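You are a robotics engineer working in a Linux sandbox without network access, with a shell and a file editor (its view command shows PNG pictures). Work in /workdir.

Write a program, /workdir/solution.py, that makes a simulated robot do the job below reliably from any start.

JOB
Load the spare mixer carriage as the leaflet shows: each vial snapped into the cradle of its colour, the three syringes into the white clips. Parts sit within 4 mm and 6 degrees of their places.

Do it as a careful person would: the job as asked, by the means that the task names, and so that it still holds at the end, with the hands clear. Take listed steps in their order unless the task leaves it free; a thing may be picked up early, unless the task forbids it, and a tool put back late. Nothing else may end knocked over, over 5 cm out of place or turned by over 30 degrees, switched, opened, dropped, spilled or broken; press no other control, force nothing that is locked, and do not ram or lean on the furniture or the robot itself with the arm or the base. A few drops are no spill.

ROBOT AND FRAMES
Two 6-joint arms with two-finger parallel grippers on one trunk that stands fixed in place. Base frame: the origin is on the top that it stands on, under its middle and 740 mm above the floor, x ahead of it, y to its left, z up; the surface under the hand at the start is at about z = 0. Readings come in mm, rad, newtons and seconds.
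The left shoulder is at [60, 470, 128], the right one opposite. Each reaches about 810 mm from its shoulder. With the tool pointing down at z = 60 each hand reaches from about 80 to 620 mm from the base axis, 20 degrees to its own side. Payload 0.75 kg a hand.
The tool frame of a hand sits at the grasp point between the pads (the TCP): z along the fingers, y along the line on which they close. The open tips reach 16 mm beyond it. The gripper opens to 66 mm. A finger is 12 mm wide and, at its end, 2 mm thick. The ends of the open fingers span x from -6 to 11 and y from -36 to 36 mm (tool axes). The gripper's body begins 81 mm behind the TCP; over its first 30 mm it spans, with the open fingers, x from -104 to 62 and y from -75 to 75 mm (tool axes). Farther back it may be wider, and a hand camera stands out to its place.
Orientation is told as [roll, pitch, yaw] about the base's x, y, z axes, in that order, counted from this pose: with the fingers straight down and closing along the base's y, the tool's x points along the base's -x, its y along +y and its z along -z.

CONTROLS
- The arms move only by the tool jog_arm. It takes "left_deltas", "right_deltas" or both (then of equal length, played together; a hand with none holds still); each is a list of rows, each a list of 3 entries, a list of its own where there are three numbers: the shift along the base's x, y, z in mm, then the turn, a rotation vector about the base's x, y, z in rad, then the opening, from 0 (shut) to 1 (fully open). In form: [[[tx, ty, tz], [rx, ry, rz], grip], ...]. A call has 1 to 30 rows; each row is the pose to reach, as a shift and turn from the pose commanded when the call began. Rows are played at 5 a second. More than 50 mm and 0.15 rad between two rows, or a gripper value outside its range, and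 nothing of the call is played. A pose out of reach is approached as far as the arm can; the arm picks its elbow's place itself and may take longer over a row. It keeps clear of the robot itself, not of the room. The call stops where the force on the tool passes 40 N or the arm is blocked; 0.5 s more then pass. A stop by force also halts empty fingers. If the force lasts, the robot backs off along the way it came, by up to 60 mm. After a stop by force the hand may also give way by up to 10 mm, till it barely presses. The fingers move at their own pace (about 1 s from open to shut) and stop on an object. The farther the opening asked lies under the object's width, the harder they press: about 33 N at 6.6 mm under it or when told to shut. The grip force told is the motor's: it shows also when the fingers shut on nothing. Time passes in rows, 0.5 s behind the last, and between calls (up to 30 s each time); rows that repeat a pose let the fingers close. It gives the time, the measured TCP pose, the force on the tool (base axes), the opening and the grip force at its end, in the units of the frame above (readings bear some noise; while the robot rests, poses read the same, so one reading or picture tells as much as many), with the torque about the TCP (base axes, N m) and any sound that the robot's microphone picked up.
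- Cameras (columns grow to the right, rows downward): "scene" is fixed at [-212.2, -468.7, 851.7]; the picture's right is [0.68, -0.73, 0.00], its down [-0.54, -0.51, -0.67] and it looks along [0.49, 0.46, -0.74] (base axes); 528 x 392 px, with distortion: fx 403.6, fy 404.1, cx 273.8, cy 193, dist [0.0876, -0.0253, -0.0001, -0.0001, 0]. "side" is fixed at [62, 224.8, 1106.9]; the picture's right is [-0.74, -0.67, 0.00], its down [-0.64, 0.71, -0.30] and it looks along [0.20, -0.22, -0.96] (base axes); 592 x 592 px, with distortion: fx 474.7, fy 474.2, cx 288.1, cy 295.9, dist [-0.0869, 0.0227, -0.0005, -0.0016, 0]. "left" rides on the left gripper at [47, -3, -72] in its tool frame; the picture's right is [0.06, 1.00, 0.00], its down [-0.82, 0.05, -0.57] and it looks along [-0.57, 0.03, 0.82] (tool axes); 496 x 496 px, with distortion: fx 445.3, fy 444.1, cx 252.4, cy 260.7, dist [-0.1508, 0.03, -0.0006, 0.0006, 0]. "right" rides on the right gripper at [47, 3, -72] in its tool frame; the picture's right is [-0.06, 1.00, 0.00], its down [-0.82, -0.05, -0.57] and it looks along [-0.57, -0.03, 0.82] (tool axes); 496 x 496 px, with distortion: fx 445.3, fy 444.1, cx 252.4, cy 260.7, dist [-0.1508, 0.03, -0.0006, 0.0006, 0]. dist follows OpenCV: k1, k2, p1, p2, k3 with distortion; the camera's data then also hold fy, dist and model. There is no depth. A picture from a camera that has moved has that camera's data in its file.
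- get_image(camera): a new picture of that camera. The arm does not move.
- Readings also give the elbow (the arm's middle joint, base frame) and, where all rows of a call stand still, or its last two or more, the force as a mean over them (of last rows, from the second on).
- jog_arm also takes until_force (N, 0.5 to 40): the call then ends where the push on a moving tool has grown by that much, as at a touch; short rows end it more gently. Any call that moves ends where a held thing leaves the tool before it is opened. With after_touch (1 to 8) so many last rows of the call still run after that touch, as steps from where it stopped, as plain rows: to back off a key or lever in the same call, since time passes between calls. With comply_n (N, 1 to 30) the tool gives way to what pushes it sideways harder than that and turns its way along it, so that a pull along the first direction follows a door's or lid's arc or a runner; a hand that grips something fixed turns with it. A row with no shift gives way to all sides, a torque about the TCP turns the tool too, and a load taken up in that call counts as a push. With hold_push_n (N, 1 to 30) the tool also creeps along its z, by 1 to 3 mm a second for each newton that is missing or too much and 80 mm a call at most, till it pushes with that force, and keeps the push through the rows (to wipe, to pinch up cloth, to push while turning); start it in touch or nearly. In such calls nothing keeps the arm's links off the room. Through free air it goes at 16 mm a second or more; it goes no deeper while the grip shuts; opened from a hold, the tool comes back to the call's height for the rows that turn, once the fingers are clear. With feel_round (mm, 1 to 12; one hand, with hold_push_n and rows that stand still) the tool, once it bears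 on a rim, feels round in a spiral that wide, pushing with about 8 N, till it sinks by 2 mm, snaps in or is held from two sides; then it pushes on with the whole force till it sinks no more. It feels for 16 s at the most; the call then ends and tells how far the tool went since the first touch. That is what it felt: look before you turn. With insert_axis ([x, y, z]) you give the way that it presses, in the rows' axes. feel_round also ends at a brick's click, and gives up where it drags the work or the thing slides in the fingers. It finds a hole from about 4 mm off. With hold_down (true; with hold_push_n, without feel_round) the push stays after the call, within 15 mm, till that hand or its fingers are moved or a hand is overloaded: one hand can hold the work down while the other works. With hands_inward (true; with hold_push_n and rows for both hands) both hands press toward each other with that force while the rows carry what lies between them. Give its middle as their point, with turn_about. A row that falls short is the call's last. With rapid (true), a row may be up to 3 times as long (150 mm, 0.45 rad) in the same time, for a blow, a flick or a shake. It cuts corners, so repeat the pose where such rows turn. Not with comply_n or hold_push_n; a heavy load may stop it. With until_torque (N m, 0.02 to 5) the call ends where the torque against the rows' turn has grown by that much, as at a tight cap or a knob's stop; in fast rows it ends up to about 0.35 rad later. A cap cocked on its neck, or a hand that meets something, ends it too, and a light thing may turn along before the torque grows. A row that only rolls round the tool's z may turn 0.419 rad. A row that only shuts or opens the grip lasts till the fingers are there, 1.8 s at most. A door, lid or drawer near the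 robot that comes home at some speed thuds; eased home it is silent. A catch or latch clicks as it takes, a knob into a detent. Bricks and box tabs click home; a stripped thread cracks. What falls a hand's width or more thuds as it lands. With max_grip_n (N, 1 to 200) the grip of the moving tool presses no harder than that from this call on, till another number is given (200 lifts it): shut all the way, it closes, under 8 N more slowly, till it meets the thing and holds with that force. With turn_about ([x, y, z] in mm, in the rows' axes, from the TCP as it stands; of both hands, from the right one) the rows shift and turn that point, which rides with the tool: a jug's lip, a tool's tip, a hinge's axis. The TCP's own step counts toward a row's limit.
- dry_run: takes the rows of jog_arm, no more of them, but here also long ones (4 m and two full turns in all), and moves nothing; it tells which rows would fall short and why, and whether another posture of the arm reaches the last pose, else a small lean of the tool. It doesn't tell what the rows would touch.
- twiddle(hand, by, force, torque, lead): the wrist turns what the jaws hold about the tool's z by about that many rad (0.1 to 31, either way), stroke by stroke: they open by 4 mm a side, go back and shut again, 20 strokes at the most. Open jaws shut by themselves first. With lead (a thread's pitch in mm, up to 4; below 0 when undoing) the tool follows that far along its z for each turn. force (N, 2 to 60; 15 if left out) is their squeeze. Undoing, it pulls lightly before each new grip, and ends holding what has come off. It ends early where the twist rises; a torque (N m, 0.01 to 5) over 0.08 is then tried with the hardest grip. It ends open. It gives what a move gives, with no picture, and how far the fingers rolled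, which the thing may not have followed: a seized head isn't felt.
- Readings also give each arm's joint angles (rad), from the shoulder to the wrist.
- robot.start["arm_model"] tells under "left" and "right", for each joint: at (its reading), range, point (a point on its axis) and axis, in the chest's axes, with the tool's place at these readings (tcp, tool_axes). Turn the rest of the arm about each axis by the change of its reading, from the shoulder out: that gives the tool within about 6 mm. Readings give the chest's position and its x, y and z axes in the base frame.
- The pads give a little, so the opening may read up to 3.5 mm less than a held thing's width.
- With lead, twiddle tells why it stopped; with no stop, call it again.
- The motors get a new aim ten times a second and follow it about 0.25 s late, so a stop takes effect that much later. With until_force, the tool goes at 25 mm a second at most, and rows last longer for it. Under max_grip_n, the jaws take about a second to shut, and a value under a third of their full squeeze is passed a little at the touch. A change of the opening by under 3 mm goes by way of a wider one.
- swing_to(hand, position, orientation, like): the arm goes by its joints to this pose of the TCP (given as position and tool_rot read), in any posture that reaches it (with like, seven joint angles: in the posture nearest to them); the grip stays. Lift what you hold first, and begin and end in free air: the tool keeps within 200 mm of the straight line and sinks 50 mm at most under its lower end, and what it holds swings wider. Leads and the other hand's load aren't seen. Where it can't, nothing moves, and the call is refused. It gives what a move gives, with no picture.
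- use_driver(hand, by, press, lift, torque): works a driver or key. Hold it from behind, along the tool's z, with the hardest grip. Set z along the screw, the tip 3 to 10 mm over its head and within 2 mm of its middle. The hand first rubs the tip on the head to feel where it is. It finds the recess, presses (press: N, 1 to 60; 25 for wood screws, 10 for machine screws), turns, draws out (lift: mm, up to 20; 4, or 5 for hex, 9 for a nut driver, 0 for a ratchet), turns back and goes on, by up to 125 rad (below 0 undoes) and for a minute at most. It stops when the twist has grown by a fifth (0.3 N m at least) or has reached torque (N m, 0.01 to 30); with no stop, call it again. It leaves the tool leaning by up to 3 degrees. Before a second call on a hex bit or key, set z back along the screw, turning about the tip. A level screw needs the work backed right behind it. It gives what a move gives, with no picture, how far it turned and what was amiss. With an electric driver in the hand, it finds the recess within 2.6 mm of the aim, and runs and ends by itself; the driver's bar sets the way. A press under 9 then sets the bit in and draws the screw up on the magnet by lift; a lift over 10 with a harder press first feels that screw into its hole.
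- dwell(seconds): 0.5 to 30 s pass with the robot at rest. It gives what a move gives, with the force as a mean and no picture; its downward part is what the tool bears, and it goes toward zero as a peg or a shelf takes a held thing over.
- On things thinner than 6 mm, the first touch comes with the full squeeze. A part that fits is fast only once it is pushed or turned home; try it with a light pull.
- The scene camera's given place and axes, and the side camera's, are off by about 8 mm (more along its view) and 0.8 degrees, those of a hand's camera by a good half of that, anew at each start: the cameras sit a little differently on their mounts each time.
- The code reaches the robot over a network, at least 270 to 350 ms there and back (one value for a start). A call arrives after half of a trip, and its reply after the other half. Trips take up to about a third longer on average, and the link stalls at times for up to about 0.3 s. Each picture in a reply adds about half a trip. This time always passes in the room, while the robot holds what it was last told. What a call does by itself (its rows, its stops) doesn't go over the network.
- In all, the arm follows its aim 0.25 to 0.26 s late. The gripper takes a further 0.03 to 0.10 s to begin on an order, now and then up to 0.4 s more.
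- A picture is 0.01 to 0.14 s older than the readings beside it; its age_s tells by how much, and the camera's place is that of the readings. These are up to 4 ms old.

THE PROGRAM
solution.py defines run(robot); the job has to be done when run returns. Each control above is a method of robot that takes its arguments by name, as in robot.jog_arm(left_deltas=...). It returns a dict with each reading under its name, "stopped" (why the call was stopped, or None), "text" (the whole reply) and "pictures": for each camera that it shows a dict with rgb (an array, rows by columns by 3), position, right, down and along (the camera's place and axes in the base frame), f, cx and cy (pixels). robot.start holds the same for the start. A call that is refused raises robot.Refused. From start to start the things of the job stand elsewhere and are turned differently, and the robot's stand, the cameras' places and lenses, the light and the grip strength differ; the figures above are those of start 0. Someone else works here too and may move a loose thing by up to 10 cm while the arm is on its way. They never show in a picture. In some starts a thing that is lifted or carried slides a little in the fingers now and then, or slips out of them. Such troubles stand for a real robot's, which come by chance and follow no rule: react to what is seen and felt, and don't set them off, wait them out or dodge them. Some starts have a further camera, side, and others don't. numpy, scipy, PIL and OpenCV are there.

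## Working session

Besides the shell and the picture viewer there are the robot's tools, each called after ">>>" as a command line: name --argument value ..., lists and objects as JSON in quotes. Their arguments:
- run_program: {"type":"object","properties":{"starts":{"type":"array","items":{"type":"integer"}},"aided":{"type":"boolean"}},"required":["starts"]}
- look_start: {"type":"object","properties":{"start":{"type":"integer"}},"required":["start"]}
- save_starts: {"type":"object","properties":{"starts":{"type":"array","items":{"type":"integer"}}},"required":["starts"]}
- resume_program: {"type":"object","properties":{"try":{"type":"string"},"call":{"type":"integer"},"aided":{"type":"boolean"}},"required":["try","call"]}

Start 0 reads:
clock: 0.0
left_position: [297.1, 192.6, 305.8]
left_tool_rot: [0.014, 0.012, -0.005]
left_wrist_force: [0.9, 0.0, -0.3]
left_ft_torque: [0.01, 0.0, 0.02]
left_finger_gap: 65.7
left_gripper_force: 0.0
left_joint angles: [0.862, 0.07, 0.0, 1.223, 0.002, 1.868, 0.857]
left_elbow: [110.8, 408.8, 419.2]
right_position: [340.3, -89.4, 243.5]
right_tool_rot: [-0.019, 0.014, 0.009]
right_wrist_force: [-0.2, 0.4, 0.1]
right_ft_torque: [0.01, -0.02, 0.04]
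right_finger_gap: 66.0
right_gripper_force: 0.0
right_joint angles: [0.935, 0.461, 0.0, 0.866, 0.0, 1.84, 0.927]
right_elbow: [170.5, -320.2, 372.8]
chest position: [0.1, 0.2, 128.0]
chest axes: [[1.0, -0.0002, 0.0], [0.0002, 1.0, 0.0], [0.0, 0.0, 1.0]]
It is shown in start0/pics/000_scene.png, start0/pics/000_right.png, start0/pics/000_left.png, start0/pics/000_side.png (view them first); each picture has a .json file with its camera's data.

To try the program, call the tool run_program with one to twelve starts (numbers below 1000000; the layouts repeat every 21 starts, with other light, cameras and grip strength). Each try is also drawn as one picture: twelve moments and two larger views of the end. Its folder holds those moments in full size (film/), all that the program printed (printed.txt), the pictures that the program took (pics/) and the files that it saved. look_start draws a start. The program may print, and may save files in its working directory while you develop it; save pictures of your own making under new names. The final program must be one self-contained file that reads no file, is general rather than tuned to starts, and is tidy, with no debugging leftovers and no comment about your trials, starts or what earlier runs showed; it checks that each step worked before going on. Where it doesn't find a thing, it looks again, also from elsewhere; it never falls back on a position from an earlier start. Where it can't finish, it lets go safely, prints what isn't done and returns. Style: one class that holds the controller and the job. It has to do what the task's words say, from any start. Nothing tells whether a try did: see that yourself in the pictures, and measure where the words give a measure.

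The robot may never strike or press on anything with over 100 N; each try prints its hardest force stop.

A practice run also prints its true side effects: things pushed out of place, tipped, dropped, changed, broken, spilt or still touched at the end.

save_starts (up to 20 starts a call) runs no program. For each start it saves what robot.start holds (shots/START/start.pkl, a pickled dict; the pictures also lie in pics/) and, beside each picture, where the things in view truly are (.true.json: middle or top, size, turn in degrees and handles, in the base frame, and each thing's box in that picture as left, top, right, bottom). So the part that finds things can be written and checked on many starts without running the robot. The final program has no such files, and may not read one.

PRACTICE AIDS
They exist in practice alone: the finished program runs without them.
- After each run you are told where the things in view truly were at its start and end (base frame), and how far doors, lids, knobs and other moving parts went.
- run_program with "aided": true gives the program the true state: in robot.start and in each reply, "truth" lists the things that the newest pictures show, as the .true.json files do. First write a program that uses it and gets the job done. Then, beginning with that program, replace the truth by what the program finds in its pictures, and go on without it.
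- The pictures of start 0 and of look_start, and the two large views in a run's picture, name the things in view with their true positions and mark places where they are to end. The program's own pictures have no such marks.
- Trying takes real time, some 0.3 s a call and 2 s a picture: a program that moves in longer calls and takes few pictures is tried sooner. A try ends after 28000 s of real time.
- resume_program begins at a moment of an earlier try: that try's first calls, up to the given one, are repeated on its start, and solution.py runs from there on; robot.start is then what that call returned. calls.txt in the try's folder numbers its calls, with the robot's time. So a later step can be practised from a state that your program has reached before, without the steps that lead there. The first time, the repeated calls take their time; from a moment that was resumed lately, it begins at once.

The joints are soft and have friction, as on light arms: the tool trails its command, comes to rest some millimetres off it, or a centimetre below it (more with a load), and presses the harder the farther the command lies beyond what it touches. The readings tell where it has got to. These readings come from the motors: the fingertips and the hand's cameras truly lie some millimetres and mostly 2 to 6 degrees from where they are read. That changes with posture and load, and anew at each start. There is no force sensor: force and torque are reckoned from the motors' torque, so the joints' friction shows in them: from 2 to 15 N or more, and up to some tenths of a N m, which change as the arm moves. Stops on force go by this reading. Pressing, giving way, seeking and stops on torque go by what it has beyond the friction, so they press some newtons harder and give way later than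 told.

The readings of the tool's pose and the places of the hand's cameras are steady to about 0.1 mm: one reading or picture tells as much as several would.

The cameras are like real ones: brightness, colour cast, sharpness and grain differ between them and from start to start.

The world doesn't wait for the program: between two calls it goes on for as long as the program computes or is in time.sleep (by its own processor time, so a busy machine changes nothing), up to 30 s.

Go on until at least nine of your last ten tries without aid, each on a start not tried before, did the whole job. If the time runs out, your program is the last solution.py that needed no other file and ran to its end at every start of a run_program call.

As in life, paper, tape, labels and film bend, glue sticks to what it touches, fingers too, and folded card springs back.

```bash
cd /workdir; ls -laR . | head -60; cat start0/pics/*.json; nproc; free -g
```

```text
.:
total 16
drwxr-xr-x  4 agent agent 4096 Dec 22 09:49 .
drwxr-xr-x 22 root  root  4096 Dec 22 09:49 ..
drwxr-xr-x  2 agent agent 4096 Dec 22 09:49 pics
drwxr-xr-x  3 agent agent 4096 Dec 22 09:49 start0

./pics:
total 8
drwxr-xr-x 2 agent agent 4096 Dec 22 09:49 .
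drwxr-xr-x 4 agent agent 4096 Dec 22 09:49 ..

./start0:
total 12
drwxr-xr-x 3 agent agent 4096 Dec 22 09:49 .
drwxr-xr-x 4 agent agent 4096 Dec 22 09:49 ..
drwxr-xr-x 2 agent agent 4096 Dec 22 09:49 pics

./start0/pics:
total 1344
drwxr-xr-x 2 agent agent   4096 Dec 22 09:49 .
drwxr-xr-x 3 agent agent   4096 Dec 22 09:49 ..
-rw-r--r-- 1 agent agent    269 Jan  1  1970 000_left.json
-rw-r--r-- 1 agent agent 292131 Jan  1  1970 000_left.png
-rw-r--r-- 1 agent agent    268 Jan  1  1970 000_right.json
-rw-r--r-- 1 agent agent 306089 Jan  1  1970 000_right.png
-rw-r--r-- 1 agent agent    275 Jan  1  1970 000_scene.json
-rw-r--r-- 1 agent agent 299780 Jan  1  1970 000_scene.png
-rw-r--r-- 1 agent agent    276 Jan  1  1970 000_side.json
-rw-r--r-- 1 agent agent 446399 Jan  1  1970 000_side.png
{"position": [251.1, 189.7, 378.4], "right": [-0.056, 0.9983, 0.0142], "down": [0.8235, 0.0381, 0.566], "along": [0.5645, 0.0434, -0.8243], "f": 445.3, "cx": 252.4, "cy": 260.7, "fy": 444.1, "dist": [-0.1508, 0.03, -0.0006, 0.0006, 0], "model": "radial", "age_s": 0.03}{"position": [295.4, -84.2, 315.8], "right": [0.05, 0.9986, -0.02], "down": [0.8251, -0.03, 0.5643], "along": [0.5629, -0.0448, -0.8253], "f": 445.3, "cx": 252.4, "cy": 260.7, "fy": 444.1, "dist": [-0.1508, 0.03, -0.0006, 0.0006, 0], "model": "radial", "age_s": 0.021}{"position": [-212.2, -468.7, 851.7], "right": [0.6837, -0.7298, 0.0], "down": [-0.543, -0.5088, -0.668], "along": [0.4875, 0.4567, -0.7441], "f": 403.6, "cx": 273.8, "cy": 193.0, "fy": 404.1, "dist": [0.0876, -0.0253, -0.0001, -0.0001, 0], "model": "radial", "age_s": 0.031}{"position": [62.0, 224.8, 1106.9], "right": [-0.7425, -0.6698, 0.0], "down": [-0.6398, 0.7093, -0.2959], "along": [0.1982, -0.2197, -0.9552], "f": 474.7, "cx": 288.1, "cy": 295.9, "fy": 474.2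, "dist": [-0.0869, 0.0227, -0.0005, -0.0016, 0], "model": "radial", "age_s": 0.035}2
               total        used        free      shared  buff/cache   available
Mem:               3           0           3           0           0           3
Swap:              0           0           0
```

View /workdir/start0/pics/000_scene.png

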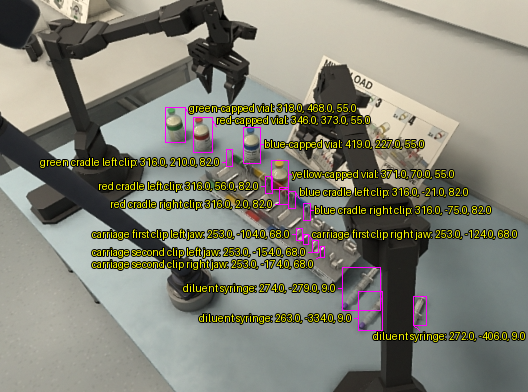

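View /workdir/start0/pics/000_right.png

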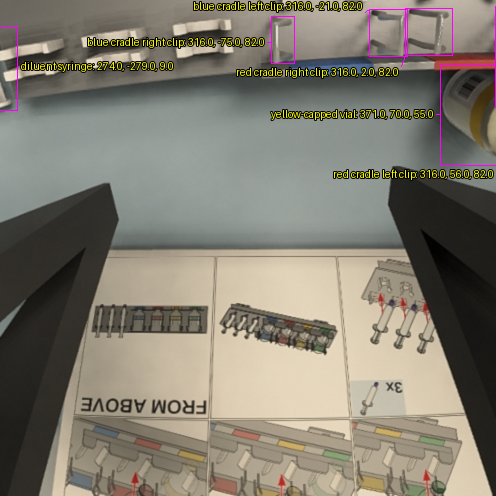

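View /workdir/start0/pics/000_left.png

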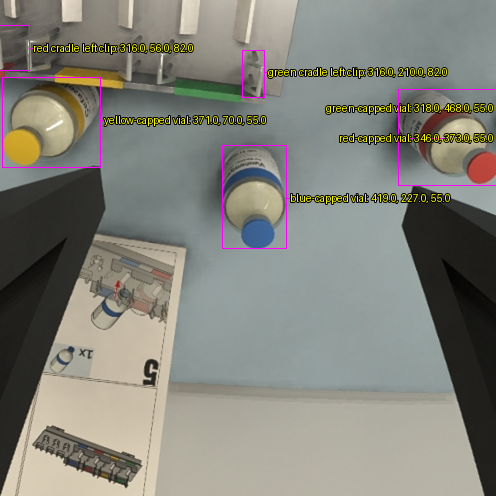

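View /workdir/start0/pics/000_side.png

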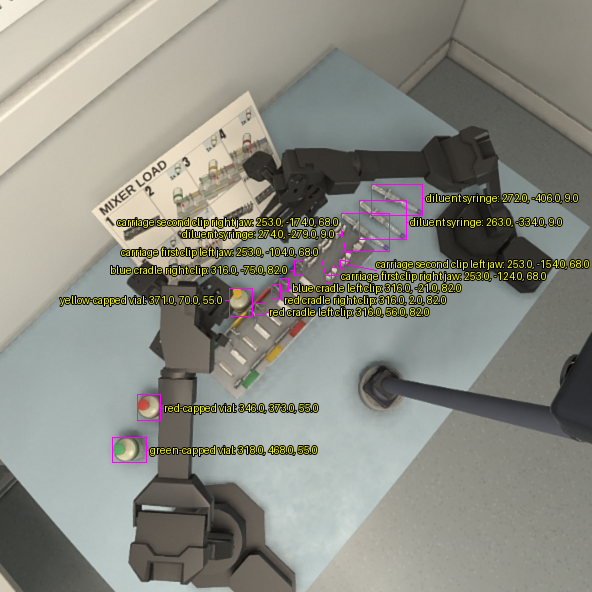

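>>> save_starts --starts '[0,1,2,3,4,5,6,7,8,9,10,11,12,13,14,15,16,17,18,19]'

```text
shots/0: start.pkl, pics/000_scene.true.json, pics/000_right.true.json, pics/000_left.true.json, pics/000_side.true.json
shots/1: start.pkl, pics/000_scene.true.json, pics/000_right.true.json, pics/000_left.true.json, pics/000_side.true.json
shots/2: start.pkl, pics/000_scene.true.json, pics/000_right.true.json, pics/000_left.true.json, pics/000_side.true.json
shots/3: start.pkl, pics/000_scene.true.json, pics/000_right.true.json, pics/000_left.true.json, pics/000_side.true.json
shots/4: start.pkl, pics/000_scene.true.json, pics/000_right.true.json, pics/000_left.true.json, pics/000_side.true.json
shots/5: start.pkl, pics/000_scene.true.json, pics/000_right.true.json, pics/000_left.true.json, pics/000_side.true.json
shots/6: start.pkl, pics/000_scene.true.json, pics/000_right.true.json, pics/000_left.true.json, pics/000_side.true.json
shots/7: start.pkl, pics/000_scene.true.json, pics/000_right.true.json, pics/000_left.true.json, pics/000_side.true.json
shots/8: start.pkl, pics/000_scene.true.json, pics/000_right.true.json, pics/000_left.true.json, pics/000_side.true.json
shots/9: start.pkl, pics/000_scene.true.json, pics/000_right.true.json, pics/000_left.true.json, pics/000_side.true.json
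shots/10: start.pkl, pics/000_scene.true.json, pics/000_right.true.json, pics/000_left.true.json, pics/000_side.true.json
shots/11: start.pkl, pics/000_scene.true.json, pics/000_right.true.json, pics/000_left.true.json, pics/000_side.true.json
shots/12: start.pkl, pics/000_scene.true.json, pics/000_right.true.json, pics/000_left.true.json, pics/000_side.true.json
shots/13: start.pkl, pics/000_scene.true.json, pics/000_right.true.json, pics/000_left.true.json, pics/000_side.true.json
shots/14: start.pkl, pics/000_scene.true.json, pics/000_right.true.json, pics/000_left.true.json, pics/000_side.true.json
shots/15: start.pkl, pics/000_scene.true.json, pics/000_right.true.json, pics/000_left.true.json, pics/000_side.true.json
shots/16: start.pkl, pics/000_scene.true.json, pics/000_right.true.json, pics/000_left.true.json, pics/000_side.true.json
shots/17: start.pkl, pics/000_scene.true.json, pics/000_right.true.json, pics/000_left.true.json, pics/000_side.true.json
shots/18: start.pkl, pics/000_scene.true.json, pics/000_right.true.json, pics/000_left.true.json, pics/000_side.true.json
shots/19: start.pkl, pics/000_scene.true.json, pics/000_right.true.json, pics/000_left.true.json, pics/000_side.true.json
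```

>>> look_start --start 1

```text
clock: 0.0
left_position: [287.9, 15.6, 243.0]
left_tool_rot: [0.019, 0.011, -0.007]
left_wrist_force: [-0.5, 0.8, -1.2]
left_ft_torque: [-0.02, 0.02, 0.01]
left_finger_gap: 65.9
left_gripper_force: 0.1
left_joint angles: [1.105, 0.707, 0.0, 0.435, 0.002, 2.023, 1.098]
left_elbow: [169.2, 252.7, 315.9]
right_position: [286.6, -305.2, 325.4]
right_tool_rot: [-0.01, 0.014, 0.002]
right_wrist_force: [0.3, 0.2, -0.3]
right_ft_torque: [0.0, -0.03, -0.05]
right_finger_gap: 66.2
right_gripper_force: 0.1
right_joint angles: [0.628, -0.202, 0.0, 1.464, 0.0, 1.897, 0.627]
right_elbow: [59.5, -473.9, 435.8]
chest position: [0.1, 0.0, 128.0]
chest axes: [[1.0, -0.0002, 0.0], [0.0002, 1.0, 0.0], [0.0, 0.0, 1.0]]
pictures: runs/002_start1/pics/000_scene.png, runs/002_start1/pics/000_right.png, runs/002_start1/pics/000_left.png, runs/002_start1/pics/000_side.png
```

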